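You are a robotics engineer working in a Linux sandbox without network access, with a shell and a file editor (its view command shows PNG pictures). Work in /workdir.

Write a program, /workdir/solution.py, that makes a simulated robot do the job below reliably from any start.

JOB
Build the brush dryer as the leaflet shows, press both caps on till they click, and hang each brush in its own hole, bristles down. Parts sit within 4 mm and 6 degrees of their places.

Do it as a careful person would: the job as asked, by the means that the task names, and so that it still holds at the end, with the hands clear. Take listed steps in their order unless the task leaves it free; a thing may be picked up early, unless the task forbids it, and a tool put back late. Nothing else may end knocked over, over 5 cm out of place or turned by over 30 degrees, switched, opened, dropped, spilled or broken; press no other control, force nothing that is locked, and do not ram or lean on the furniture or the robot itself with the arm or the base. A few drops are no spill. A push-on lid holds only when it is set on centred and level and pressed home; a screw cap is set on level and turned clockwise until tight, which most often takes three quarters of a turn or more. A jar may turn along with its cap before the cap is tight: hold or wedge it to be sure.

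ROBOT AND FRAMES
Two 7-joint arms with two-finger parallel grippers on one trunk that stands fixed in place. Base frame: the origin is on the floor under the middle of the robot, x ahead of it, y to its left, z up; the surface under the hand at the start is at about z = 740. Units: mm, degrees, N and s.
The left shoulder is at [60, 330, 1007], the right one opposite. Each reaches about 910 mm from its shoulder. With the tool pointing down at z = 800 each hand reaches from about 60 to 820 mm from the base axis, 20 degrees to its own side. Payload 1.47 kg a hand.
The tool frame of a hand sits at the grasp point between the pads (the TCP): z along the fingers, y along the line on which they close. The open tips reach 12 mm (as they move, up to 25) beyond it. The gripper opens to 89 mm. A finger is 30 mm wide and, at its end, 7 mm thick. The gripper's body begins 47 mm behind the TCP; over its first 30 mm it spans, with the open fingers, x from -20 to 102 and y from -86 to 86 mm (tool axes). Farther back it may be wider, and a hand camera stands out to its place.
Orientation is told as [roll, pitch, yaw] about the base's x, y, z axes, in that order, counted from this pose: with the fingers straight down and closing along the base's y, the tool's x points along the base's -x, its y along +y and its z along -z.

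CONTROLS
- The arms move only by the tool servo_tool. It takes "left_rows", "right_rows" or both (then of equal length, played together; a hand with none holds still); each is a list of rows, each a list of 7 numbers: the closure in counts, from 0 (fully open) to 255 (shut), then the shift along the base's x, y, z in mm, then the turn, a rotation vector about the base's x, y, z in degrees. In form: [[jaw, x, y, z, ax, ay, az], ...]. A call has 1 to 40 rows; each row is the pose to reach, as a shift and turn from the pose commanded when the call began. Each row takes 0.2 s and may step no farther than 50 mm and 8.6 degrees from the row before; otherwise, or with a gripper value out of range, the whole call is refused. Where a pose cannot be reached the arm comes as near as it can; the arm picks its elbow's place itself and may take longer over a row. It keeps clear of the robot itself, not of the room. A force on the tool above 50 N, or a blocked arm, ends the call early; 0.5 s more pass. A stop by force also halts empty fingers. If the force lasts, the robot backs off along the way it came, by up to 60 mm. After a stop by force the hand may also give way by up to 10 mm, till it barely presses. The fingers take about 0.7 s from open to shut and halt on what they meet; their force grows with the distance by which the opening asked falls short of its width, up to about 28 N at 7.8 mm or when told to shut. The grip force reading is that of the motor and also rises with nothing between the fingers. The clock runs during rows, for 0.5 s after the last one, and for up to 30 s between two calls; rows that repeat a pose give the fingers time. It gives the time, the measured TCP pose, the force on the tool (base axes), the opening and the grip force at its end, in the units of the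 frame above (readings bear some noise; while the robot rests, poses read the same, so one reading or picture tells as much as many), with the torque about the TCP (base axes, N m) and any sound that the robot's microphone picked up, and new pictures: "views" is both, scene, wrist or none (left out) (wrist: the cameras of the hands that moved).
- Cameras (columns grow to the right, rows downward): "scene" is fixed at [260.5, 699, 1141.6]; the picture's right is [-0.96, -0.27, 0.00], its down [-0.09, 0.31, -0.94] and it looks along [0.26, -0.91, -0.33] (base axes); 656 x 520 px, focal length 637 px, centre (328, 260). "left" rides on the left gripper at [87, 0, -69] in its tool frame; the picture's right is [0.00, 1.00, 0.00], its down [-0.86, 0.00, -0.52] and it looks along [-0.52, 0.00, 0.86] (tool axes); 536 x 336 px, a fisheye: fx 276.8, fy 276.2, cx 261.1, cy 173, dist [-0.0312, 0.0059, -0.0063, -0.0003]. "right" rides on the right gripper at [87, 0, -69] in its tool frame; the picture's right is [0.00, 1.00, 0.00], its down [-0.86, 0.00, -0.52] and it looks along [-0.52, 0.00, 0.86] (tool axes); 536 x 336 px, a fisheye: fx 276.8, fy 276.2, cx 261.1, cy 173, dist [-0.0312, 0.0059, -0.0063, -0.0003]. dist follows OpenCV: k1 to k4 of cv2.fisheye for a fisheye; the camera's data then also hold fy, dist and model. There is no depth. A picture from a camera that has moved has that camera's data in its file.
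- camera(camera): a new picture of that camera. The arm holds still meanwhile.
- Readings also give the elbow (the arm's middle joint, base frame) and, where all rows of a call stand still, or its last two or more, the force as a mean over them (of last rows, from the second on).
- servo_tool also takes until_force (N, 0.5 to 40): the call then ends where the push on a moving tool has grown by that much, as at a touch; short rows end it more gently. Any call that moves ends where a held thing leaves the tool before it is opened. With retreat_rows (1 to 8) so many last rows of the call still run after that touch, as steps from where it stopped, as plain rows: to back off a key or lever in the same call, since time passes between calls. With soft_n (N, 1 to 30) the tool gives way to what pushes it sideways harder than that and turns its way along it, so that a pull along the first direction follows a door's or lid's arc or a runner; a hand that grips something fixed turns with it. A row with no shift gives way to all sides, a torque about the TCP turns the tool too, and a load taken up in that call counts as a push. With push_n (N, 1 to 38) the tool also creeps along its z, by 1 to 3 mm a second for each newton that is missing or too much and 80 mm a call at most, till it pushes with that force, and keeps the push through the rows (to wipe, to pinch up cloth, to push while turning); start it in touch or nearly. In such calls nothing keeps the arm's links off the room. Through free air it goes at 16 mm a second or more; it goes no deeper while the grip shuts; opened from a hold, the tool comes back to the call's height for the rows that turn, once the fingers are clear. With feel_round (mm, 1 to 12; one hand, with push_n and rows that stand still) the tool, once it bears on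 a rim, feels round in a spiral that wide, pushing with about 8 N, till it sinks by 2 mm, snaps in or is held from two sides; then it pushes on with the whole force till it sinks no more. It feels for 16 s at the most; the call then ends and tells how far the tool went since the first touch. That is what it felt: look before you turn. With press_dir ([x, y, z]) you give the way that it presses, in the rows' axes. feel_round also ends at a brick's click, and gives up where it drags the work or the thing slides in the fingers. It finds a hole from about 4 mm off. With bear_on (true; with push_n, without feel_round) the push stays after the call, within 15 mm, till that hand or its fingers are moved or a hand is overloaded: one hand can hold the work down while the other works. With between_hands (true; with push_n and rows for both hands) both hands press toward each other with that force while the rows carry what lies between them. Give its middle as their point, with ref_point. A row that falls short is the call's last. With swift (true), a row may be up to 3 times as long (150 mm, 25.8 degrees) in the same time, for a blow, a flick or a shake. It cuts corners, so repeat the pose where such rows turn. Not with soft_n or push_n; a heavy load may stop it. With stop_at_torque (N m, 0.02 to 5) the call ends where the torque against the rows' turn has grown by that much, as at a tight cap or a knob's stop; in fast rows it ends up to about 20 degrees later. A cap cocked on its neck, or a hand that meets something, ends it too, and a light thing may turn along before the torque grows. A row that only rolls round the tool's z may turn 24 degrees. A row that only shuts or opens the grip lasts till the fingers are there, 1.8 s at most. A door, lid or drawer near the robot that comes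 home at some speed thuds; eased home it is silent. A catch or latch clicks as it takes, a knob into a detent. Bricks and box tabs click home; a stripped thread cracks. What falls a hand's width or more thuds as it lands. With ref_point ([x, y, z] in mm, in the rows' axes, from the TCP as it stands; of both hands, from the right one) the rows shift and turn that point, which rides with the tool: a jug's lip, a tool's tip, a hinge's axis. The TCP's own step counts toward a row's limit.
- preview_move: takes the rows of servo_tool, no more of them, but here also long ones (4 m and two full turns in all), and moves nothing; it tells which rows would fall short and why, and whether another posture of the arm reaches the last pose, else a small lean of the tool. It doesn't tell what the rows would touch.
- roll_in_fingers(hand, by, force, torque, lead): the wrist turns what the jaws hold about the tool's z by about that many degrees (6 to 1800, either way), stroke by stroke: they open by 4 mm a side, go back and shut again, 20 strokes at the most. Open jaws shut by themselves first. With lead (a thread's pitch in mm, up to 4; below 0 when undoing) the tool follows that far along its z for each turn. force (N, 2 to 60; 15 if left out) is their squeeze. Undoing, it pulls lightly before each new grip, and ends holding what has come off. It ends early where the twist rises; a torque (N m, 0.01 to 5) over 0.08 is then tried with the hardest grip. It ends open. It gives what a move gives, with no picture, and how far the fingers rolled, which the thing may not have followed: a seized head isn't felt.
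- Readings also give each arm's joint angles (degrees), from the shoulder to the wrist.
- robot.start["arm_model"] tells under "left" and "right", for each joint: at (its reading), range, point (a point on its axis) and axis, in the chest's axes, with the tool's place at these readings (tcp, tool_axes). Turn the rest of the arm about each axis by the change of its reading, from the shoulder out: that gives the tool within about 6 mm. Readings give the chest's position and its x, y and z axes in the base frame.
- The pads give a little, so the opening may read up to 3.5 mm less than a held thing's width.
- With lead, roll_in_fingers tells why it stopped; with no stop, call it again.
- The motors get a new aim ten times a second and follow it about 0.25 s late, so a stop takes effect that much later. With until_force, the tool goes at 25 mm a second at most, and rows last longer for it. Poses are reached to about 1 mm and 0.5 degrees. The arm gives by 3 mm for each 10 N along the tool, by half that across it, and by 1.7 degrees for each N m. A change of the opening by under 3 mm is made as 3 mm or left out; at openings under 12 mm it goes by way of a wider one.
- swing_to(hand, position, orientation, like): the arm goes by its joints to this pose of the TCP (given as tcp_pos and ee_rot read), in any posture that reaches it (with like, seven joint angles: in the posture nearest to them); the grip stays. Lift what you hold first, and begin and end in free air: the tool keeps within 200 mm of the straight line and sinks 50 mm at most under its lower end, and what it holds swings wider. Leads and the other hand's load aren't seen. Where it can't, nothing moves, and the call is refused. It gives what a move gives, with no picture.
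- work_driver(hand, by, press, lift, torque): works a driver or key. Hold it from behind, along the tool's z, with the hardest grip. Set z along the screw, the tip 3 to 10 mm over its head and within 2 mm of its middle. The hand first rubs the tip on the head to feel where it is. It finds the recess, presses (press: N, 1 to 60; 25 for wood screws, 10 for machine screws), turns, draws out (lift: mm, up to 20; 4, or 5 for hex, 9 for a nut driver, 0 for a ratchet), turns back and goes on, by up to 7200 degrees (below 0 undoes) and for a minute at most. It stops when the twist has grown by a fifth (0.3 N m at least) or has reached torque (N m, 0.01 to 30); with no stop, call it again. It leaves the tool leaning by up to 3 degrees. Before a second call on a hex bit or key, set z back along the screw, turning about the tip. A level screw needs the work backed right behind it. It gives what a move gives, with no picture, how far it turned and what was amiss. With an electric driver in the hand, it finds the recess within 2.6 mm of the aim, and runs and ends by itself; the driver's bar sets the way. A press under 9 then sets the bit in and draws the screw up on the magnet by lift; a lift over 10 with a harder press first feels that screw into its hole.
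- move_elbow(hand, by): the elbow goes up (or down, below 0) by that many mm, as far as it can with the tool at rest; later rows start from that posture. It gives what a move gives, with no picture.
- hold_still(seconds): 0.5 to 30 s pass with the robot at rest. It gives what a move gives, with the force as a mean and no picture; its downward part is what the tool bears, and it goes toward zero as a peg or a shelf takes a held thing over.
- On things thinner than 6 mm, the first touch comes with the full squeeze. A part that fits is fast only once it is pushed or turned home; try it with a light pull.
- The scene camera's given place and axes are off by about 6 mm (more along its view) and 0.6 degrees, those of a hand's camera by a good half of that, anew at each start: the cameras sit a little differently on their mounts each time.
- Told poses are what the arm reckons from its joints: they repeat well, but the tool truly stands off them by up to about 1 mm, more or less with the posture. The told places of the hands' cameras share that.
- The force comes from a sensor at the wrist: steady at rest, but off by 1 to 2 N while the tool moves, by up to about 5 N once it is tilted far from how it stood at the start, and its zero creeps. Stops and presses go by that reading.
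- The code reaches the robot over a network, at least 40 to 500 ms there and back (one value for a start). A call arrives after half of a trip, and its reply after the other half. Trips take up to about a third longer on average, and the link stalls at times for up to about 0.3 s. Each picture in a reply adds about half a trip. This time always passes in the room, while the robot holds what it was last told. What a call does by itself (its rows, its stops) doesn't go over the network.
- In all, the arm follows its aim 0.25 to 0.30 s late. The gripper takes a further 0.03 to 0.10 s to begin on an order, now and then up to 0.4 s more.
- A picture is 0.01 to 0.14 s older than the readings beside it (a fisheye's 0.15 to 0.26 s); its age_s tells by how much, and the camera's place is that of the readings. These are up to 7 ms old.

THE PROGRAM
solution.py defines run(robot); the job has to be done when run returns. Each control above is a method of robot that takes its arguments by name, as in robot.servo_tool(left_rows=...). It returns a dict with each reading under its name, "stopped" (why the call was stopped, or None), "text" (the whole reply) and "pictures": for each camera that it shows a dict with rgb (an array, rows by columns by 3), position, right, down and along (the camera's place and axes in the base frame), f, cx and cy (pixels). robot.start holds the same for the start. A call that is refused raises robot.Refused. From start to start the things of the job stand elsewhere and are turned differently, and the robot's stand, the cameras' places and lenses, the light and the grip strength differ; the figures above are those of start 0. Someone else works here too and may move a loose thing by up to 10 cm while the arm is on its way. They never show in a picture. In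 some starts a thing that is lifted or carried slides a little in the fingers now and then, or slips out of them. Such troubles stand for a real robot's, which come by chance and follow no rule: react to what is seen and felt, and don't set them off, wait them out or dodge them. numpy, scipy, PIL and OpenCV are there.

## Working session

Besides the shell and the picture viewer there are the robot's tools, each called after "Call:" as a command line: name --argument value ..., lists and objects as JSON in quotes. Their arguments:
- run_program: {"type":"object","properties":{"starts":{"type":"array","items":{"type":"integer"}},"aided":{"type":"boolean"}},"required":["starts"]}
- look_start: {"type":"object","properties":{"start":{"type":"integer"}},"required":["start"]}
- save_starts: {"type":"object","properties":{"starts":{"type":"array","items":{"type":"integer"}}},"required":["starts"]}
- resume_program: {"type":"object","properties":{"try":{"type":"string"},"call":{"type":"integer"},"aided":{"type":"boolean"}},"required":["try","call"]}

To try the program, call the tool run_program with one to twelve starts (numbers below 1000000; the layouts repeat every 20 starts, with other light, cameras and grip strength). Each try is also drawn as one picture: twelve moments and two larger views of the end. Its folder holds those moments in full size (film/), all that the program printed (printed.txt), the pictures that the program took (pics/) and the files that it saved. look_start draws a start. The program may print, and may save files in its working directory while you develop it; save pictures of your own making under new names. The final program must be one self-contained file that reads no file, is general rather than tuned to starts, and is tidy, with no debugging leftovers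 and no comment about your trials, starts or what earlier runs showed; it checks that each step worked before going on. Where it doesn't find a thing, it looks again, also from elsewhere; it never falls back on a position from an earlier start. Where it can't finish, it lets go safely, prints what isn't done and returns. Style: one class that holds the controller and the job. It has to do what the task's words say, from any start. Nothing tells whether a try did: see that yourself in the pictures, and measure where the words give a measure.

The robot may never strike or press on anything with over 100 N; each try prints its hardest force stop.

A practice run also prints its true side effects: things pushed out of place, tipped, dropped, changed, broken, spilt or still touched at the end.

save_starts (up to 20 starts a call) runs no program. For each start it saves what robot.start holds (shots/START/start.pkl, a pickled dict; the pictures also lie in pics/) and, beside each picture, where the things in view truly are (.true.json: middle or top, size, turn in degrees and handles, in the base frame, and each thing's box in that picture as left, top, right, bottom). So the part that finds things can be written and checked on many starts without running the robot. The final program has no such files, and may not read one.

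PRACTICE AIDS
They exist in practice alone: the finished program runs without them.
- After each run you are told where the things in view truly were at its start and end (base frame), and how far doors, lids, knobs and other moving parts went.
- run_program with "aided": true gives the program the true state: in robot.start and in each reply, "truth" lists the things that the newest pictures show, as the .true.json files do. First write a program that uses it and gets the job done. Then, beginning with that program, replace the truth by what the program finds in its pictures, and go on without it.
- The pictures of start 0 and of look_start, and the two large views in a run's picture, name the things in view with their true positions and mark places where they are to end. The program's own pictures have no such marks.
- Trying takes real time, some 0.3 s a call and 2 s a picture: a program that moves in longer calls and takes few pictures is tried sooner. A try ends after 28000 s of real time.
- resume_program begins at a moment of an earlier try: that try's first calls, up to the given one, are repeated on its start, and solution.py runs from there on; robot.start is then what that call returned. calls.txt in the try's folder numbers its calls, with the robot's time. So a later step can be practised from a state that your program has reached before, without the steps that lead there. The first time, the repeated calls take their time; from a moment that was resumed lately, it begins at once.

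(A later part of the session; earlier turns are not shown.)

```bash
cd /workdir && cat p_job.py p_tail.py dev.py x3.py vv.py rs.py ed.py
```

```text
    # ------------------------------------------------------------------ handling a part

    def holds(self, hand, part):
        return -4 < self.gap(hand) - part.width < 3

    def measure_base(self, hand, part):
        """Measures what the part goes into, with the hand that will bring it."""
        for tilt in (20, 35, 50) if part in self.brushes else (0, 20, 35):
            with suppress(RuntimeError):
                view = self.view_from(hand, *backed((self.seat(part, raised=part.entry)[0], aim(0, tilt)), 85))
                pose, share = self.fit([view], part.marks, part.base.pose, (4, 4, 0.3, 0.1, 0.1, 0.5))
                if share > 0.4:
                    part.base.pose = pose
                    return
        self.fit_board(self.survey())
        raise RuntimeError(f"the {part.base.name} is not as expected")

    def measure_grip(self, hand):
        """Sees how the part sits in the fingers, in which it may have slid."""
        view, tool, part = self.look(hand), self.pose(hand), self.held.part
        if not self.holds(hand, part):
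            raise RuntimeError("it slipped out of the fingers")
        expected = compose(tool, invert(self.held.grip))
        slack = (5, 0.5, 5, 0.5, 1.5, 0.5) if tool[1][2, 2] > -0.95 else (0.7, 0.5, 4, 0.2, 0.4, 0.3)
        pose, share = self.fit([view], part.pieces, expected, slack, tool[1], 16)
        slid = norm(pose[0] - expected[0])
        if share > 0.3:  # a small difference is as likely the picture's error as a slide
            self.held.grip = compose(invert((pose[0] if slid > 2.5 else (pose[0] + expected[0]) / 2, pose[1])), tool)
        if part in self.caps and (slid > 3.5 or share <= 0.3):
            raise RuntimeError("it has slid too far in the fingers")

    def take(self, hand, part, grip):
        """Has a last look at the part, grips it and lifts it."""
        self.go(hand, backed(compose(part.pose, grip)), LOOKING_GAP)
        pose, sure = self.match(part, [self.look(hand)], part.pose, AT_REST)
        if sure < 0.3:
            raise RuntimeError("it is not where it was")
        part.pose, lift = pose, 15 + (part.entry if self.sits(part) else 25)
        self.move(hand, *backed(compose(pose, grip), 50), gap=part.width + TAKING_PLAY, hold=1)
        if self.move(hand, *compose(pose, grip), step=5, until_force=6):
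            raise RuntimeError("the fingers met something")
        self.move(hand, gap=0, hold=3)
        if not self.holds(hand, part):
            raise RuntimeError("the fingers missed it")
        self.held, part.pose = SimpleNamespace(part=part, grip=grip, origin=pose), None
        self.shift(hand, UP * lift, step=15)

    def lower(self, hand, target, by):
        """Lowers the held part till it bears on something. Gives its height over the target pose."""
        self.shift(hand, -UP * by, step=3, until_force=self.held.part.force)
        return (compose(self.pose(hand), invert(self.held.grip))[0] - target[0])[2]

    def insert(self, hand, part, seat):
        """Brings the held part over its seat and lowers it in. Where it meets the rim, it tries a little aside."""
        def above(clearance):
            point, axes = compose(seat, self.held.grip)
            return point + UP * (part.entry + clearance), axes

        if is_level(above(20)[1]):
            self.go(hand, backed(above(20)))
            self.move(hand, *above(20), step=20)
        else:
            self.go(hand, above(20))
        asides = sorted(lattice(*[np.arange(-2, 3) * 1.2] * 2, (0,)), key=norm)
        for count, aside in enumerate(asides[:21]):
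            if count % 5 == 0:
                self.measure_grip(hand)
            point, axes = above(6)
            self.move(hand, point + aside, axes, step=10)
            if self.lower(hand, seat, part.entry + 16) < part.home:
                return
            self.move(hand, point + aside, step=10)
        raise RuntimeError("it does not go in")

    def release(self, hand):
        """Opens just enough to free the held part, and draws back."""
        part = self.held.part
        part.pose, self.held = compose(self.pose(hand), invert(self.held.grip)), None
        self.move(hand, gap=self.gap(hand) + LEAVING_PLAY, hold=2)
        self.move(hand, *backed(self.goal[hand]), step=12)

    def let_go(self):
        """After a trouble: sets down what is still held, where it was taken, and frees the hand."""
        hand = self.active
        if self.held and self.holds(hand, self.held.part):
            with suppress(RuntimeError):
                point, axes = compose(self.held.origin, self.held.grip)
                self.go(hand, (point + 40 * UP, axes))
            if self.holds(hand, self.held.part):
                with suppress(RuntimeError):
                    self.lower(hand, self.held.origin, self.goal[hand][0][2] - TABLE_HEIGHT)
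                with suppress(RuntimeError):
                    self.release(hand)
        elif hand:
            with suppress(RuntimeError):
                self.move(hand, gap=max(self.gap(hand) + LEAVING_PLAY, 30), hold=2)
                if self.room(hand, place(self.goal[hand], self.hand_points(30))).min() < 30:
                    self.move(hand, *backed(self.goal[hand], 50), step=12)
        self.held = None

    def press(self, cap):
        """Pushes a cap down with the shut fingertips, harder by steps till it clicks."""
        poses = [compose((cap.pose[0] + 17 * UP, aim(heading, tilt)), upright(13 * (tilt > 0), 0, -25))
                 for tilt in (0, 35) for heading in cap.turns]
        for hand in self.hands_for(cap.pose[0]):
            choice = self.choose(hand, cap, poses, 0)
            if choice:
                break
        else:
            raise RuntimeError("there is no room to press it")
        point, axes = poses[choice[1]]
        over, before = (point + 12 * UP, axes), self.caps_home
        self.go(hand, backed(over, 15), gap=0)
        self.move(hand, *over, step=10, hold=2)
        if not self.shift(hand, -25 * UP, step=2, until_force=4):
            raise RuntimeError("the fingers did not meet it")
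        for force in (15, 23, 31, 38, 38):
            if self.caps_home == before:
                self.move(hand, hold=7, push_n=force, press_dir=[0, 0, -1])
        self.move(hand, *backed(over, 50), step=30)
        self.make_good(hand)
        self.confirm(cap)

    # ------------------------------------------------------------------ the job

    def calm_view(self, hand):
        """Waits till the dryer, which sways easily, shows at rest in two pictures, and gives the second."""
        for _ in range(80):
            views = self.look(hand), self.look(hand)
            before, after = (self.tint(cv2.GaussianBlur(view.light, (0, 0), 2)) for view in views)
            if np.sum((norm(after - before) > 0.12) & (views[1].clear > 0)) < 30:
                return views[1]
            self.call("hold_still", seconds=12)
        raise RuntimeError("the dryer does not come to rest")

    def seen_in_seat(self, part, views):
        pose, sure = max((self.match(part, [view], part.pose, IN_SEAT) for view in views), key=lambda fit: fit[1])
        if sure > 0.3:
            part.pose = pose
        return sure > 0.3 and self.sits(part)

    def confirm(self, part):
        """Looks whether the part from which the hand has just drawn back is in its seat."""
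        self.move(self.active, gap=LOOKING_GAP)
        if not self.seen_in_seat(part, [self.calm_view(self.active)]):
            raise RuntimeError("it is not seen in its seat")

    def caps_done(self):
        return sum(cap.done for cap in self.caps)

    def attach(self, part):
        """One attempt to get a part into its seat, from wherever it is."""
        if (part.attempts > 1 or part in self.caps) and not self.find(part):
            part.attempts = ATTEMPTS
            raise RuntimeError("it is nowhere to be seen")
        if not self.sits(part):
            hand, grip, angle = self.plan(part)
            self.measure_base(hand, part)
            self.take(hand, part, grip)
            self.caps_home = min(self.caps_home, self.caps_done())
            self.insert(hand, part, self.seat(part, angle))
            self.release(hand)
            self.confirm(part)
        if part in self.caps and self.caps_home <= self.caps_done():
            self.press(part)
            if self.caps_home <= self.caps_done():
                raise RuntimeError("it did not click")
        part.done = True

    def inspect(self):
        """Looks the dryer over from both sides, and presses on a cap that has come loose."""
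        views = self.views_from(
            (hand, place(self.rail.pose, vec(-70, 125 * side, 80)), aim(-15 * side, 50)) for hand, side in SIDE.items())
        for part in (self.rail, *self.caps, *self.brushes):
            if part.done and not self.seen_in_seat(part, views):
                print(f"{part.name}: it is no longer seen in its seat")
                part.done = False
        for cap in self.caps:
            if cap.done and self.caps_home < self.caps_done():
                self.press(cap)

    def next_part(self):
        """The first part still to do. Only a brush can be passed over."""
        for part in self.parts:
            if not part.done and part.attempts < ATTEMPTS:
                return part
            if not part.done and part not in self.brushes:
                break
        return None

    def attempt(self, name, step, *arguments):
        try:
            step(*arguments)
        except RuntimeError as trouble:
            print(f"{name}: {trouble}")
            self.let_go()

    def build(self):
        while part := self.next_part():
            part.attempts += 1
            self.attempt(part.name, self.attach, part)
            if self.rail.done and (self.caps_home < self.caps_done() or not self.next_part()):
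                self.attempt("inspection", self.inspect)

    def run(self):
        try:
            self.find_kit()
            self.build()
        except RuntimeError as trouble:
            print(trouble)
        if self.active:
            with suppress(RuntimeError):
                self.go(self.active, self.rest(self.active), FULL_GAP)
        left = [part.name for part in self.parts if not part.done] if self.parts else ["the whole dryer"]
        if not left and self.caps_home < len(self.caps):
            left = ["pressing a loose cap home"]
        print("Not done: " + ", ".join(left) if left else "The dryer is built and all brushes hang in it.")


def run(robot):
    BrushDryer(robot).run()

import pickle, traceback, inspect, time
np.set_printoptions(linewidth=200,suppress=True,precision=1)
class Dev(BrushDryer):
    def __init__(s,robot):
        s.log=[]; s.f=open('full.txt','w'); s.n=0; s.part=None; s.truth=None; s.pk={}
        super().__init__(robot)
    def dbg(s,*a): print(f'[{s.n} {s.reading["time"]}]',*a,file=s.f,flush=True)
    def say(s,*a): print(*a); s.dbg(*a)
    def call(s,c,**k):
        r=super().call(c,**k); s.n+=1
        ex=[l for l in r.get('text','').split('\n') if l and not l.startswith(('time','left_','right_','chest','left joints','right joints')) and 'as much as was asked' not in l]
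        if ex and c!='camera': s.dbg('     >>',' | '.join(ex)[:300])
        if c=='camera':
            st=[f.function for f in inspect.stack()[1:10] if f.function not in('look','view_from','views_from','call','<genexpr>','calm_view')]
            s.truth=r.get('truth')
            s.log.append(dict(tag=st[0],part=s.part and s.part.name,cam=k['camera'],pic=r['pictures'][k['camera']],n=s.n,read={k:v for k,v in s.reading.items() if k not in('pictures','arm_model','truth')},truth=s.truth,
                state=dict(board=s.board,mount={c:m.copy() for c,m in s.mount.items()},foot=s.foot.pose if s.parts else None,poses=[p.pose for p in s.parts],grip=s.held and s.held.grip)))
        return r
    def err(s,part,pose):
        key={'post':'square post','cap':'post cap','rail':'brush rail','foot':'dryer foot'}.get(part.name.split()[-1],part.name.split()[0])
        c=[t for t in s.truth or [] if key in t['name']]
        if not c: return '-'
        mid=place(pose,vec(0,0,13) if part is s.foot else np.mean(part.block,1)); t=min(c,key=lambda t:norm(vec(*t['centre'])-mid))
        return f"{mid-vec(*t['centre'])} tilt {t['tilt']}"
    def fit(s,*a,**k):
        r=super().fit(*a,**k); s.share=round(float(r[1]),2); s.last=r[0]; return r
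    def match(s,part,views,guess,*a):
        r=super().match(part,views,guess,*a)
        if len(views)==1 and not getattr(s,'quiet',0): s.dbg('match',part.name,round(float(r[1]),2),'moved',r[0][0]-guess[0],'err',s.err(part,r[0]),'in seat',compose(invert(s.seat(part)),r[0])[0] if r[0][0][2]>750 and norm(r[0][0]-s.seat(part)[0])<30 else '')
        s.ms=getattr(s,'ms',[])+[round(float(r[1]),2)]
        return r
    def examine(s,part,g):
        s.ms=[]; r=super().examine(part,g); s.dbg('examine',part.name,r,s.ms,r and (part.pose[0]-s.board[0],part.pose[1][:,2],s.err(part,part.pose))); return r
    def fit_board(s,v,**k):
        r=super().fit_board(v,**k); s.dbg('board',r,s.share,s.board[0],turn_vector(s.board[1]),s.mount); return r
    def measure_base(s,h,p):
        o=p.base.pose[0]; super().measure_base(h,p); s.dbg('base',p.name,h,s.share,'moved',p.base.pose[0]-o,'err',s.err(p.base,p.base.pose),'rel',p.base.pose[0]-s.board[0],turn_vector(p.base.pose[1]))
    def measure_grip(s,h):
        o=invert(s.held.grip); super().measure_grip(h); n=invert(s.held.grip); p=s.held.part; g=UP*o[1].T.dot(-o[0])[2]
        s.dbg('grip',p.name,s.share,'slid',place(n,g)-place(o,g),'turn',turn_vector(n[1]@o[1].T),'err',s.err(p,compose(s.pose(h),n)))
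    def lower(s,h,t,by):
        r=super().lower(h,t,by); s.dbg('lower',round(r,1),'F',s.reading[h+'_contact_force'],'off goal',s.pose(h)[0]-s.goal[h][0]); s.pk[s.held.part.name]=s.pk.get(s.held.part.name,0)+1; return r
    def plan(s,p):
        r=super().plan(p); s.dbg('plan',p.name,r[0],r[1][0],r[2]); return r
    def attach(s,p,**k):
        s.part=p; s.dbg('=====',p.name); return super().attach(p,**k)
    def calm_view(s,h):
        t=s.reading['time']; n=len(s.log); r=super().calm_view(h)
        if len(s.log)>n+2: s.say('RATTLE',s.part.name,round(s.reading['time']-t))
        return r
    def seen_in_seat(s,p,v):
        s.ms=[]; s.quiet=len(v)>1; r=super().seen_in_seat(p,v); s.quiet=False
        if len(v)>1: s.dbg('inspect',p.name,r,s.ms,compose(invert(s.seat(p)),p.pose)[0],s.err(p,p.pose))
        return r
    def let_go(s):
        s.dbg('TROUBLE',traceback.format_exc().splitlines()[-1]); super().let_go()
def run(robot):
    s=globals().get('Exp',Dev)(robot)
    try: s.run()
    except Exception: s.say(traceback.format_exc()[-900:])
    finally:
        print('t',s.reading['time'],'calls',s.n,'pecks',{k:v for k,v in s.pk.items() if v>1}); pickle.dump(s.log,open('log.pkl','wb'))
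class Exp(Dev):
    """dev only: lets parts fall during the carry, to test the recovery"""
    def key(s,p): return {'post':'square post','cap':'post cap','rail':'brush rail'}.get(p.name.split()[-1],p.name.split()[0])
    def take(s,h,p,g):
        if not hasattr(s,'rng'): s.rng=np.random.default_rng(int(abs(s.mount['left'][0])*1e6)+SEED); s.drops={}
        s.due=None; super().take(h,p,g)
        if s.drops.get(p.name,0)<LIMIT and s.rng.random()<CHANCE.get(p.name.split()[-1],0):
            s.due=int(s.rng.integers(0,7 if p in s.brushes else 4))
    def call(s,c,**k):
        if s.held and getattr(s,'due',None) is not None and c in('swing_to','servo_tool','hold_still'):
            s.due-=1
            if s.due<0 or c=='hold_still':
                s.due=None; h=s.active; p=s.held.part; s.drops[p.name]=s.drops.get(p.name,0)+1; s.goal[h]=s.pose(h)
                at=compose(s.pose(h),invert(s.held.grip))[0]-s.board[0]
                s.move(h,gap=p.width+5,hold=6); s.move(h,gap=0,hold=3); s.fell=at
                raise RuntimeError(f'DROP from {at.round()}')
        return super().call(c,**k)
    def find(s,p):
        r=super().find(p)
        if getattr(s,'fell',None) is not None:
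            T={}
            for e in s.log[-13:]:
                for t in e['truth'] or []:
                    if s.key(p) in t['name'] and all(q is p or not q.pose or norm(place(q.pose,np.mean(q.block,1))-vec(*t['centre']))>9 for q in s.parts): T[0]=t
            s.say('  lies',[((vec(*t['centre'])-s.board[0]).round(),t['yaw'],t['tilt']) for t in T.values()],'found' if r else 'LOST'); s.fell=None
        return r
    def lay_out_kit(s):
        super().lay_out_kit()
        if NOBRUSH:
            for p in s.brushes: p.attempts=99
from tools import *
import glob,time,sys
exec(''.join(open(f).read() for f in ('p_head.py','p_util.py','p_motion.py','p_kit.py','p_plan.py','p_vision.py','p_find.py','p_job.py')))
np.set_printoptions(linewidth=200,suppress=True,precision=1)
def state(e):
    s=BrushDryer.__new__(BrushDryer); st=e['state']; s.mount={c:m.copy() for c,m in st['mount'].items()}; s.board=st['board']; s.lay_out_kit(); s.foot.pose=st['foot']
    for p,q in zip(s.parts,st['poses']): p.pose=q
    s.part=next((p for p in s.parts if p.name==e['part']),None); return s
def V(s,e):
    s.reading=e['read']; v=s.view_of(e['cam'],e['pic']); v.e=e
    if e['cam'] in SIDE: v.tool=s.pose(e['cam'])
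    return v
def draw(s,v,pieces,pose,k=3,box=None,reach=3):
    im=bgr(v.e).copy(); im[v.clear==0]=im[v.clear==0]*.7+np.array([60,0,0]); im=cv2.resize(im,None,fx=k,fy=k,interpolation=cv2.INTER_CUBIC); A=[]
    for p in pieces:
        _,u,n=s.outline(v,p,pose); A.append(u)
        for q in u: cv2.circle(im,tuple(np.int32(((q+.5)*k-.5).round()).tolist()),1,(0,0,255),-1)
        for q in s.edges(v,p,pose,reach).pixels: cv2.circle(im,tuple(np.int32(((q+.5)*k-.5).round()).tolist()),1,(0,255,0),-1)
    if box:
        A=np.vstack(A).clip(0,v.clear.shape[::-1]); c=(A.min(0)+A.max(0))/2*k; return cv2.getRectSubPix(im,box,tuple(c.tolist()))
    return im
def T(e,name,p=None):
    c=[t for t in e['truth'] if name in t['name']]
    return (min(c,key=lambda t:norm(vec(*t['centre'])-p)) if p is not None else c[0]) if c else None
def runs(pat): return sorted(r[5:] for r in glob.glob('runs/'+pat))
# python3 rs.py RUN CALL > xs.py : state for resume
import sys,pickle,base64
from tools import load
L=load(sys.argv[1]); e=[e for e in L if e['n']<=int(sys.argv[2])][-1]
d=dict(e['state'],part=e['part'],n=int(sys.argv[2]))
print(f"STATE=pickle.loads(__import__('base64').b64decode({base64.b64encode(pickle.dumps(d))!r}))")
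print('''
def restore(s,hand=None):
    st=STATE; s.mount=st['mount']; s.board=st['board']; s.lay_out_kit(); s.foot.pose=st['foot']; s.n=st['n']
    for p,q in zip(s.parts,st['poses']): p.pose=q
    s.part=next(p for p in s.parts if p.name==st['part'])
    for p in s.parts[:s.parts.index(s.part)]: p.done=True
    s.active=hand or max(SIDE,key=lambda h:norm(s.pose(h)[0]-s.rest(h)[0]))
    for h in SIDE: s.jaw[h]=int(255*(1-s.gap(h)/FULL_GAP))
    if st['grip']: s.held=SimpleNamespace(part=s.part,grip=st['grip'],origin=None); s.jaw[s.active]=255
''')
def sub(f,a,b):
    s=open(f).read(); assert s.count(a)==1,(f,a,s.count(a)); open(f,'w').write(s.replace(a,b))
def cut(f,a,b,new):
    s=open(f).read(); i=s.index(a); j=s.index(b,i) if b else len(s); open(f,'w').write(s[:i]+new+s[j:])
```

```bash
cd /workdir && cat tools.py; ls runs | tail -30; cat runs/029_*46/full.txt | cut -c1-260 | head -80
```

```text
import cv2, numpy as np, pickle, json
def grid(ims, cols, scale=1.0):
    ims=[cv2.resize(i,None,fx=scale,fy=scale,interpolation=cv2.INTER_CUBIC if scale>1 else cv2.INTER_AREA) for i in ims]
    h=max(i.shape[0] for i in ims); w=max(i.shape[1] for i in ims)
    rows=(len(ims)+cols-1)//cols
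    o=np.zeros((rows*h,cols*w,3),np.uint8)
    for k,i in enumerate(ims):
        o[k//cols*h:k//cols*h+i.shape[0],k%cols*w:k%cols*w+i.shape[1]]=i
    return o
def truth(s):
    d={}
    for c in ('left','right','scene'):
        for t in json.load(open(f'shots/{s}/pics/000_{c}.true.json'))['things']:
            d[(t['name'],tuple(t['centre']))]=t
    return list(d.values())
def load(run): return pickle.load(open(f'runs/{run}/log.pkl','rb'))
def bgr(e): return np.ascontiguousarray(e['pic']['rgb'][:,:,::-1])
from scipy.spatial.transform import Rotation as Rot
class Cam:
    def __init__(s,pic,corr=None):
        s.pic=pic; s.c=np.array(pic['position'],float)
        M=np.array([pic['right'],pic['down'],pic['along']],float).T
        u,_,vt=np.linalg.svd(M); s.R=u@vt
        if corr is not None:
            s.c=s.c+s.R@corr[:3]; s.R=s.R@Rot.from_rotvec(corr[3:],degrees=True).as_matrix()
        s.fish='dist' in pic
    def proj(s,P):
        q=(np.asarray(P,float)-s.c)@s.R; p=s.pic
        if not s.fish: return np.stack([p['cx']+p['f']*q[...,0]/q[...,2],p['cy']+p['f']*q[...,1]/q[...,2]],-1)
        r=np.hypot(q[...,0],q[...,1])+1e-9; t=np.arctan2(r,q[...,2]); k=p['dist']; t2=t*t
        d=t*(1+t2*(k[0]+t2*(k[1]+t2*(k[2]+t2*k[3]))))/r
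        return np.stack([p['cx']+p['f']*d*q[...,0],p['cy']+p['fy']*d*q[...,1]],-1)
    def ray(s,uv):
        uv=np.asarray(uv,float); p=s.pic
        a=(uv[...,0]-p['cx'])/p['f']; b=(uv[...,1]-p['cy'])/p.get('fy',p['f'])
        if not s.fish: v=np.stack([a,b,np.ones_like(a)],-1); v/=np.linalg.norm(v,axis=-1,keepdims=True); return v@s.R.T
        d=np.hypot(a,b)+1e-12; t=d.copy(); k=p['dist']
        for _ in range(12):
            t2=t*t; t=d/(1+t2*(k[0]+t2*(k[1]+t2*(k[2]+t2*k[3]))))
        return np.stack([np.sin(t)*a/d,np.sin(t)*b/d,np.cos(t)],-1)@s.R.T
    def hit(s,uv,z):
        v=s.ray(uv); return s.c+v*((z-s.c[2])/v[...,2])[...,None]
def plane(cam,o,eu,ev,ur,vr,k=4,ticks=10):
    u=np.arange(ur[0],ur[1],1/k); v=np.arange(vr[0],vr[1],1/k)
    P=np.array(o,float)+u[None,:,None]*np.array(eu,float)+v[:,None,None]*np.array(ev,float)
    m=cam.proj(P).astype(np.float32)
    im=cv2.remap(np.ascontiguousarray(cam.pic['rgb'][:,:,::-1]),m[...,0],m[...,1],cv2.INTER_CUBIC)
    if ticks:
        o2=im.copy()
        for a in np.arange(np.ceil(ur[0]/ticks)*ticks,ur[1],ticks):
            x=int(round((a-ur[0])*k)); cv2.line(o2,(x,0),(x,im.shape[0]),(0,255,255),1); cv2.putText(im,str(int(a)),(x+1,10),0,.35,(0,0,255),1)
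        for a in np.arange(np.ceil(vr[0]/ticks)*ticks,vr[1],ticks):
            y=int(round((a-vr[0])*k)); cv2.line(o2,(0,y),(im.shape[1],y),(0,255,255),1); cv2.putText(im,str(int(a)),(1,y-1),0,.35,(0,0,255),1)
        im=cv2.addWeighted(im,.75,o2,.25,0)
    return im
023_start0
023_start2
024_start1
024_start10
024_start11
024_start13
024_start18
024_start3
024_start4
024_start5
024_start6
024_start7
024_start8
024_start9
025_start3
026_start4
027_start4
028_start5
029_start40
029_start41
029_start42
029_start43
029_start44
029_start45
029_start46
029_start47
029_start48
029_start50
029_start53
029_start56
[48 62.9] board True 0.92 [517.9  45.5 747.9] [0. 0. 0.] {'left': array([-0.3,  1.7, -8.5,  0. ,  0.1,  0.1]), 'right': array([-1. ,  1.3,  0.6, -0.1,  0.5,  0.1]), 'scene': array([0., 0., 0., 0., 0., 0.])}
[48 62.9] ===== left post
[48 62.9] plan left post left [ 0.  0. 74.] 0
[56 76.7] base left post left 1.0 moved [-0.6  0.1  0.1] err [-0.7  0.7 -0. ] tilt 0 rel [54.4  0.1  0.1] [-0.  0.  0.]
[60 81.4] match left post 0.86 moved [ 0.5 -0.4 -0. ] err [0.3 0.1 0.4] tilt 0 in seat 
[68 95.3] TROUBLE RuntimeError: DROP from [ 55. 118.  46.]
[69 96.9] ===== left post
[107 147.1] board True 0.83 [518.1  45.2 748. ] [0. 0. 0.] {'left': array([-0.3,  1.7, -8.5,  0. ,  0.1,  0.1]), 'right': array([-1. ,  1.3,  0.6, -0.1,  0.5,  0.1]), 'scene': array([0., 0., 0., 0., 0., 0.])}
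[121 172.2] examine left post True [0.57, 0.49] (array([ 54.6, 118.7,  89.3]), array([-0.,  0., -1.]), '[ -0.8   0.6 -25.2] tilt 0')
[121 172.2]   lies [(array([ 55., 119.,  60.]), -90.0, 0)] found
[121 172.2] TROUBLE RuntimeError: no hand can take it as it lies
[122 174.2] ===== left post
[134 191.3] examine left post True [0.56] (array([ 54.3, 119.2,  89.7]), array([ 0.,  0., -1.]), '[ -0.5   1.1 -24.8] tilt 0')
[134 191.3] TROUBLE RuntimeError: no hand can take it as it lies
[135 193.1] ===== left post
[147 210.0] examine left post True [0.58] (array([ 54.5, 118.9,  89.5]), array([-0.,  0., -1.]), '[ -0.7   0.6 -25. ] tilt 0')
[147 210.0] TROUBLE RuntimeError: no hand can take it as it lies
[148 211.8] ===== left post
[160 228.9] examine left post True [0.56] (array([ 54.3, 119. ,  89.5]), array([-0.,  0., -1.]), '[ -0.6   1.  -25. ] tilt 0')
[160 228.9] TROUBLE RuntimeError: no hand can take it as it lies
```

```bash
cd /workdir && for s in 43 50; do echo "#### $s"; grep -v "^\[.*board True" runs/029_start$s/full.txt | cut -c1-200 | head -90; done
```

```text
#### 43
[46 56.8] ===== left post
[46 56.8] plan left post left [ 0.  0. 74.] 0
[54 69.9] base left post left 0.96 moved [-0.4 -0.9  0.1] err [-0.5 -0.5  0. ] tilt 0 rel [54.6 -0.9  0.1] [-0.   0.  -0.1]
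[58 74.2] match left post 0.93 moved [ 0.3 -1.  -0. ] err [ 0.2 -0.6  0.4] tilt 0 in seat 
[64 85.1] TROUBLE RuntimeError: DROP from [-103.   84.   40.]
[65 86.5] ===== left post
[119 158.2] examine left post True [0.81, 0.68] (array([-104.6,   85.1,   -0.8]), array([ 0., -0.,  1.]), '[-0.3 -0.2 -0.3] tilt 0')
[119 158.2]   lies [(array([-104.,   85.,   54.]), -90.0, 0)] found
[119 158.2] plan left post left [ 0.  0. 74.] 0
[123 161.9] base left post left 1.0 moved [-0.1 -0.  -0. ] err [-0.3 -0.4  0.1] tilt 0 rel [54.5 -0.9  0.1] [-0.  0. -0.]
[127 165.8] match left post 0.82 moved [-0.4 -0.3 -0. ] err [-0.7 -0.5 -0.3] tilt 0 in seat 
[137 177.7] grip left post 0.87 slid [ 0.   0.2 -0.7] turn [-0.   0.2  0. ] err [-0.3 -0.9 -0.5] tilt 0
[139 182.0] lower -0.2 F [-0.2, 0.4, 0.6] off goal [-0.1 -0.3 -0. ]
[146 188.7] match left post 0.84 moved [ 0.9  0.1 -0.1] err [ 0.2 -0.6  0.2] tilt 0 in seat [ 1.  -0.2 -0.3]
[146 188.7] ===== right post
[146 188.7] plan right post right [ 0.  0. 74.] 0
[154 198.8] base right post right 0.88 moved [ 0.4  1.5 -0. ] err [0.1 1.1 0. ] tilt 0 rel [54.9  0.6  0. ] [-0.   0.   0.1]
[158 203.2] match right post 0.9 moved [ 0.3 -0.  -0. ] err [0.6 0.3 0.5] tilt 0 in seat 
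[165 216.8] TROUBLE RuntimeError: DROP from [ -25. -101.   43.]
[167 220.6] lower 29.2 F [-0.1, 0.1, 0.1] off goal [ 0.9  0.1 -0. ]
[169 224.1] ===== right post
[183 242.7] examine right post True [0.39] (array([-104.7,  -84.5,   21.4]), array([0., 0., 1.]), '[ 1.3  0.  21.9] tilt 0')
[183 242.7]   lies [(array([-104.,  -84.,   54.]), -92.0, 0)] found
[183 242.7] plan right post right [ 0.  0. 74.] 0
[187 246.5] base right post right 0.88 moved [-0.  -0.5 -0. ] err [0.1 0.6 0. ] tilt 0 rel [54.8  0.2  0. ] [-0.  0.  0.]
[191 250.3] match right post 0.42 moved [-0.1 -0.5 -0. ] err [ 1.3 -0.5 21.9] tilt 0 in seat 
[199 260.4] grip right post 0.59 slid [-0.3  0.1 -5.8] turn [-0.  -0.1  0. ] err [ 0.9  0.4 27.2] tilt 1
[201 262.9] lower 26.9 F [0.5, 0.6, 0.3] off goal [0.4 0.2 0. ]
[204 265.9] lower 26.9 F [0.6, 0.1, 1.2] off goal [ 0.9 -0.   0. ]
[207 268.8] lower 26.9 F [0.0, 0.5, 1.3] off goal [-0.4  1.3  0. ]
[210 271.7] lower 27.0 F [0.1, -0.2, 0.7] off goal [ 0.1 -1.   0. ]
[213 274.6] lower 26.8 F [-0.1, -0.5, 1.0] off goal [-0.8  0.8  0. ]
[216 276.5] grip right post 0.47 slid [-0.2  0.1 -2.8] turn [ 0.  -0.1  0. ] err [ 0.8  0.7 29.2] tilt 0
[218 278.8] lower 29.7 F [1.0, 1.1, 0.4] off goal [0.8 0.4 0. ]
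[221 281.7] lower 29.6 F [1.2, -0.3, 0.5] off goal [ 0.7 -1.2  0. ]
[224 284.6] lower 29.6 F [0.0, 0.2, 0.8] off goal [0.2 1.4 0. ]
[227 287.6] lower 29.6 F [-0.1, 0.1, 0.6] off goal [ 0.3 -0.8  0. ]
[230 290.5] lower 29.6 F [1.7, 0.7, -0.6] off goal [2.1 0.3 0. ]
[233 292.4] grip right post 0.51 slid [-0.  -0.  -0.5] turn [ 0.1  0.  -0. ] err [ 0.8  0.4 29.6] tilt 0
[235 294.7] lower 30.0 F [1.5, 0.7, -0.2] off goal [0.7 1.9 0. ]
[238 297.6] lower 30.0 F [0.3, -0.7, 1.5] off goal [ 1.4 -1.6  0. ]
[241 300.5] lower 29.9 F [0.7, -0.2, 0.7] off goal [0.1 1.  0. ]
[244 303.5] lower 29.8 F [0.0, 0.0, 0.4] off goal [2.9 1.3 0. ]
[247 306.4] lower 30.0 F [0.1, -1.3, 0.4] off goal [ 3.5 -0.3  0. ]
[250 308.4] grip right post 0.52 slid [-0.   0.  -0.6] turn [-0.1  0.   0. ] err [ 0.6  1.  29.9] tilt 2
[252 310.7] lower 30.2 F [0.7, 0.5, 0.1] off goal [3.5 2.7 0. ]
[255 313.6] lower 30.2 F [0.5, -0.8, 0.5] off goal [ 3.6 -0.8  0. ]
[258 316.4] lower 30.3 F [-1.8, 0.5, 1.6] off goal [1.6 3.8 0. ]
[261 319.4] lower 30.3 F [-1.7, -1.6, 1.3] off goal [ 3.1 -0.8  0. ]
[264 322.4] lower 30.6 F [-2.0, 0.8, 0.7] off goal [2.3 2.4 0. ]
[267 324.3] grip right post 0.49 slid [-0.   0.1 -0.2] turn [-0.1  0.1  0. ] err [ 2.1  0.7 30.2] tilt 3
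[269 326.6] lower 30.5 F [-2.3, -0.2, 1.2] off goal [2.6 0.1 0. ]
[270 327.4] TROUBLE RuntimeError: it does not go in
[272 330.1] lower 21.4 F [-0.7, -1.7, 0.6] off goal [ 0.6 -1.4 -0. ]
[274 333.3] ===== right post
[288 351.1] examine right post False [0.22] False
[340 419.9] examine right post True [0.83, 0.59] (array([  36.4, -118.9,   11.5]), array([-0.1,  0. ,  1. ]), '[ 0.4  0.7 -1.1] tilt 4')
[340 419.9] plan right post right [ 0.  0. 74.] 180
[343 422.4] base right post right 0.6 moved [-0.6  3.5 -0. ] err [ 8.7  5.3 -5. ] tilt 4 rel [54.2  3.7 -0. ] [-0.   0.   0.2]
[346 425.5] match right post 0.78 moved [0.3 0.  0. ] err [ 0.7  0.7 -1.1] tilt 4 in seat [-18.   -4.5   5.4]
[353 435.1] grip right post 0.83 slid [-0.5  0.4 -2.8] turn [ 0.1 -0.3 -0. ] err [0.7 0.3 1.4] tilt 0
[355 437.7] lower 25.6 F [-0.9, 0.5, 2.6] off goal [ 3.  -0.8  0. ]
[358 440.9] lower 24.7 F [-0.8, 0.5, 2.8] off goal [ 5.2 -1.8 -0. ]
[361 445.4] lower 5.4 F [0.2, 0.9, 2.1] off goal [ 7.2 -1.5 -0. ]
[368 452.2] match right post 0.45 moved [5.8 1.5 1. ] err [11.2  0.1 -2.2] tilt 9 in seat [14.2 -1.2  6.4]
[368 452.2] TROUBLE RuntimeError: it is not seen in its seat
[370 455.4] ===== right post
[382 471.3] examine right post True [0.63] (array([  63. , -116.7,    7.8]), array([-0.1,  0. ,  1. ]), '[ 1.7 -0.  -7.3] tilt 9')
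[382 471.3] plan right post right [ 0.  0. 74.] 180
[385 473.9] base right post right 0.44 moved [ 0.4  0.4 -0. ] err [ 8.1  5.7 -5.1] tilt 4 rel [54.6  4.1 -0.1] [-0.   0.   0.4]
[388 476.4] match right post 0.69 moved [-1.2  0.   0. ] err [ 0.5  0.  -7.3] tilt 9 in seat [ 6.4 -2.9  1.8]
[395 485.4] grip right post 0.78 slid [-0.3  0.5 -3.5] turn [-0.  -0.2  0. ] err [-0.9 -0.4 -3.4] tilt 1
[397 488.4] lower 21.5 F [-1.0, 0.0, 2.9] off goal [ 0.9 -0.5 -0. ]
[400 491.7] lower 21.6 F [-0.1, -0.1, 2.9] off goal [ 1.5 -0.8 -0. ]
[403 495.0] lower 21.3 F [-1.1, 0.3, 2.9] off goal [ 1.2 -0.6 -0. ]
[406 498.3] lower 21.7 F [-0.2, 0.2, 2.5] off goal [ 0.6 -0.2 -0. ]
[409 502.8] lower 1.9 F [0.8, -0.1, 2.3] off goal [ 0.8 -0.2 -0. ]
[416 509.6] match right post 0.8 moved [-0.7  0.4  1.1] err [-2.6 -0.  -2.5] tilt 1 in seat [ 1.4 -0.1  3. ]
[416 509.6] ===== rail
[416 509.6] plan rail left [ 0.  0. 20.] 0
[424 519.4] base rail left 0.66 moved [-0.1 -5.   0. ] err [ 9.   0.8 -5.1] tilt 1 rel [54.5 -0.8 -0. ] [-0.  -0.   0.2]
[428 524.0] match rail 1.0 moved [-0.9 -0.5  0.1] err [-0.4 -0.9  0.1] tilt 0 in seat 
[436 535.0] grip rail 0.74 slid [0.1 0.2 0.3] turn [-0. -0. -0.] err [-0.1 -0.3  0.6] tilt 0
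[438 538.5] lower 19.4 F [0.0, 0.1, 1.1] off goal [ 0.4 -0.1 -0. ]
[441 542.6] lower 19.0 F [0.3, 0.5, 0.9] off goal [ 0.9 -0.7 -0. ]
[444 546.6] lower 19.4 F [0.2, 0.3, 0.9] off goal [ 0.7 -0.4 -0. ]
[447 550.7] lower 19.1 F [0.0, 0.2, 0.7] off goal [ 1.  -0.4 -0. ]
[450 554.8] lower 18.9 F [0.0, 0.2, 0.5] off goal [ 1.3 -0.2 -0. ]
[453 556.9] grip rail 0.29 slid [0. 0. 0.] turn [0. 0. 0.] err [-1.  -1.4  0.8] tilt 6
[455 560.2] lower 19.3 F [0.1, 0.5, 0.7] off goal [ 0.6 -0.6 -0. ]
#### 50
[47 55.7] ===== left post
[47 55.7] plan left post left [ 0.  0. 74.] 0
[55 67.9] base left post left 1.0 moved [-0.5 -0.5  0.1] err [-0.6 -0.6 -0.1] tilt 0 rel [54.5 -0.6  0.1] [-0.   0.  -0.1]
[59 72.2] match left post 0.82 moved [ 0.4 -1.1 -0. ] err [ 0.5 -1.   0.3] tilt 0 in seat 
[66 85.0] TROUBLE RuntimeError: DROP from [-24. 101.  43.]
[68 88.1] lower 29.8 F [-0.3, 0.2, -0.2] off goal [ 0.2 -0.5 -0. ]
[70 91.3] ===== left post
[83 107.7] examine left post True [0.4] (array([-104.8,   83.8,   22.3]), array([0., 0., 1.]), '[ 0.7 -0.2 22.6] tilt 0')
[83 107.7]   lies [(array([-104.,   85.,   54.]), -90.0, 0)] found
[83 107.7] plan left post left [ 0.  0. 74.] 0
[87 111.4] base left post left 1.0 moved [0.  0.  0.1] err [-0.6 -0.6 -0. ] tilt 0 rel [54.5 -0.5  0.1] [-0.   0.  -0.2]
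[91 115.0] match left post 0.35 moved [-0.7 -0.4  0. ] err [ 0.  -0.6 22.6] tilt 0 in seat 
[99 124.8] grip left post 0.62 slid [-0.1 -0.2 -4.5] turn [-0. -0.  0.] err [-1.  -1.1 27.2] tilt 1
[101 127.2] lower 26.9 F [-0.4, -0.2, 0.7] off goal [ 0.2 -0.1  0. ]
[104 129.9] lower 26.7 F [0.5, -0.1, 0.7] off goal [ 0.6 -0.   0. ]
[107 132.7] lower 26.7 F [-0.1, 0.8, 1.4] off goal [-0.4  0.4  0. ]
[110 135.7] lower 26.7 F [-0.3, -0.4, 0.7] off goal [ 0.  -0.4  0. ]
[113 138.4] lower 26.9 F [-0.5, -0.3, 1.1] off goal [-0.8  0.3  0. ]
[116 140.2] grip left post 0.58 slid [0.  0.1 0.4] turn [-0.  0.  0.] err [-0.3 -0.5 25.9] tilt 0
[118 142.6] lower 26.5 F [1.0, 0.5, 0.6] off goal [0.4 0.3 0. ]
[121 145.3] lower 26.3 F [0.7, -0.5, 0.7] off goal [ 0.3 -0.7  0. ]
[124 148.0] lower 26.4 F [-0.3, 0.5, -0.1] off goal [-0.3  0.5  0. ]
[127 150.8] lower 26.3 F [-0.1, -0.2, 0.4] off goal [-0.  -0.6  0. ]
[130 153.6] lower 26.1 F [2.0, 0.3, -0.1] off goal [1.  0.3 0. ]
[133 155.4] grip left post 0.62 slid [-0.   0.1  0.3] turn [-0.1  0.   0. ] err [-0.7 -1.5 25.4] tilt 0
[135 157.5] lower 26.1 F [0.0, 1.6, 0.4] off goal [0.4 0.7 0. ]
[138 160.3] lower 26.2 F [0.5, -1.8, -0.2] off goal [ 0.4 -1.5  0. ]
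[141 163.0] lower 26.1 F [-0.8, -0.3, 0.3] off goal [-0.1  0.5  0. ]
[144 165.9] lower 26.0 F [2.2, 0.6, -0.3] off goal [2.6 0.8 0. ]
[147 168.6] lower 26.1 F [1.8, -0.9, -0.3] off goal [ 0.9 -0.5  0. ]
[150 170.4] grip left post 0.62 slid [0.  0.1 0.1] turn [-0.1  0.   0. ] err [-1.  -0.8 25.5] tilt 0
[152 172.6] lower 26.0 F [-0.8, 1.8, 1.4] off goal [0.2 1.  0. ]
[155 175.4] lower 25.8 F [0.5, -1.7, 0.0] off goal [ 0.1 -1.5  0. ]
[158 178.2] lower 25.8 F [-1.1, 0.7, 0.6] off goal [0.3 1.6 0. ]
[161 181.2] lower 26.0 F [0.1, -2.2, -0.4] off goal [-0.1 -1.4  0. ]
[164 184.0] lower 25.9 F [0.1, 0.2, -0.8] off goal [0.1 0.4 0. ]
[167 185.9] grip left post 0.53 slid [ 0.  -0.1  0.4] turn [ 0.   0.1 -0. ] err [-0.  -1.4 25. ] tilt 2
[169 188.1] lower 25.5 F [-0.3, -0.8, -0.2] off goal [-0.2 -0.5  0. ]
[170 188.8] TROUBLE RuntimeError: it does not go in
[172 191.5] lower 21.1 F [-0.8, 2.6, 1.3] off goal [ 1.   1.9 -0. ]
[174 194.6] ===== left post
[187 210.9] examine left post False [0.2] False
[239 277.6] examine left post True [0.82, 0.47] (array([ 32.1, 119.6,  11.7]), array([-0.1, -0. ,  1. ]), '[ 0.1 -1.  -0.9] tilt 4')
[239 277.6] plan left post left [ 0.  0. 74.] -90
[242 280.1] base left post left 0.65 moved [-2.5 -2.4 -0.1] err [ 8.3 -5.2 -4.9] tilt 4 rel [52.  -2.9  0.1] [-0.  0.  0.]
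[245 282.3] match left post 0.74 moved [ 0.  -0.1  0. ] err [ 0.2 -1.2 -0.9] tilt 4 in seat [-19.8   4.4   5.7]
[252 291.2] grip left post 0.84 slid [-0.  -0.  -0.6] turn [-0.1  0.1  0. ] err [ 0.3 -0.9  0.8] tilt 0
[254 293.8] lower 25.1 F [-0.3, 0.0, 2.4] off goal [3.1 1.  0. ]
[257 296.8] lower 22.5 F [0.3, 0.0, -1.0] off goal [ 3.4  1.6 -0. ]
[260 301.1] lower 5.3 F [1.1, 0.0, 0.7] off goal [ 3.7  1.4 -0. ]
[267 307.7] match left post 0.63 moved [2.6 0.1 0.7] err [ 3.8 -1.2 -1.5] tilt 4 in seat [6.8 0.2 6. ]
[267 307.7] TROUBLE RuntimeError: it is not seen in its seat
[269 310.8] ===== left post
[281 326.2] examine left post True [0.67] (array([ 55.2, 114.9,   9.2]), array([-0.1, -0. ,  1. ]), '[-0.3 -1.4 -4.4] tilt 4')
[281 326.2] ===== right post
[281 326.2] plan right post right [ 0.  0. 74.] 0
[289 336.0] base right post right 0.67 moved [-0.2  6.4  0. ] err [ 9.   0.2 -4.9] tilt 4 rel [51.8  3.4  0.1] [-0.   0.   0.4]
[293 340.2] match right post 0.85 moved [ 0.5 -0.3 -0. ] err [ 0.6 -0.3  0.5] tilt 0 in seat 
[301 353.5] TROUBLE RuntimeError: DROP from [  53. -114.   46.]
[302 355.1] ===== right post
[357 423.4] examine right post True [0.9, 0.84] (array([  62.7, -112. ,   40.2]), array([ 0.9,  0.1, -0.4]), '[-0.3  0.5 -0.8] tilt 114')
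[357 423.4]   lies [(array([ 113., -109.,   19.]), -86.0, 114)] found
[357 423.4] TROUBLE RuntimeError: no hand can take it as it lies
[359 426.7] ===== right post
[372 442.8] examine right post True [0.9] (array([  62.8, -112.1,   40.5]), array([ 0.9,  0.1, -0.4]), '[-0.4  0.3 -0.7] tilt 114')
[372 442.8] TROUBLE RuntimeError: no hand can take it as it lies
[374 446.1] ===== right post
[387 462.4] examine right post True [0.91] (array([  62.8, -112.2,   40.3]), array([ 0.9,  0.1, -0.4]), '[-0.4  0.3 -1. ] tilt 114')
[387 462.4] TROUBLE RuntimeError: no hand can take it as it lies
[389 465.7] ===== right post
[402 482.0] examine right post True [0.9] (array([  62.8, -112.4,   40.1]), array([ 0.9,  0.1, -0.4]), '[-0.3  0.2 -1.1] tilt 114')
[402 482.0] TROUBLE RuntimeError: no hand can take it as it lies
```

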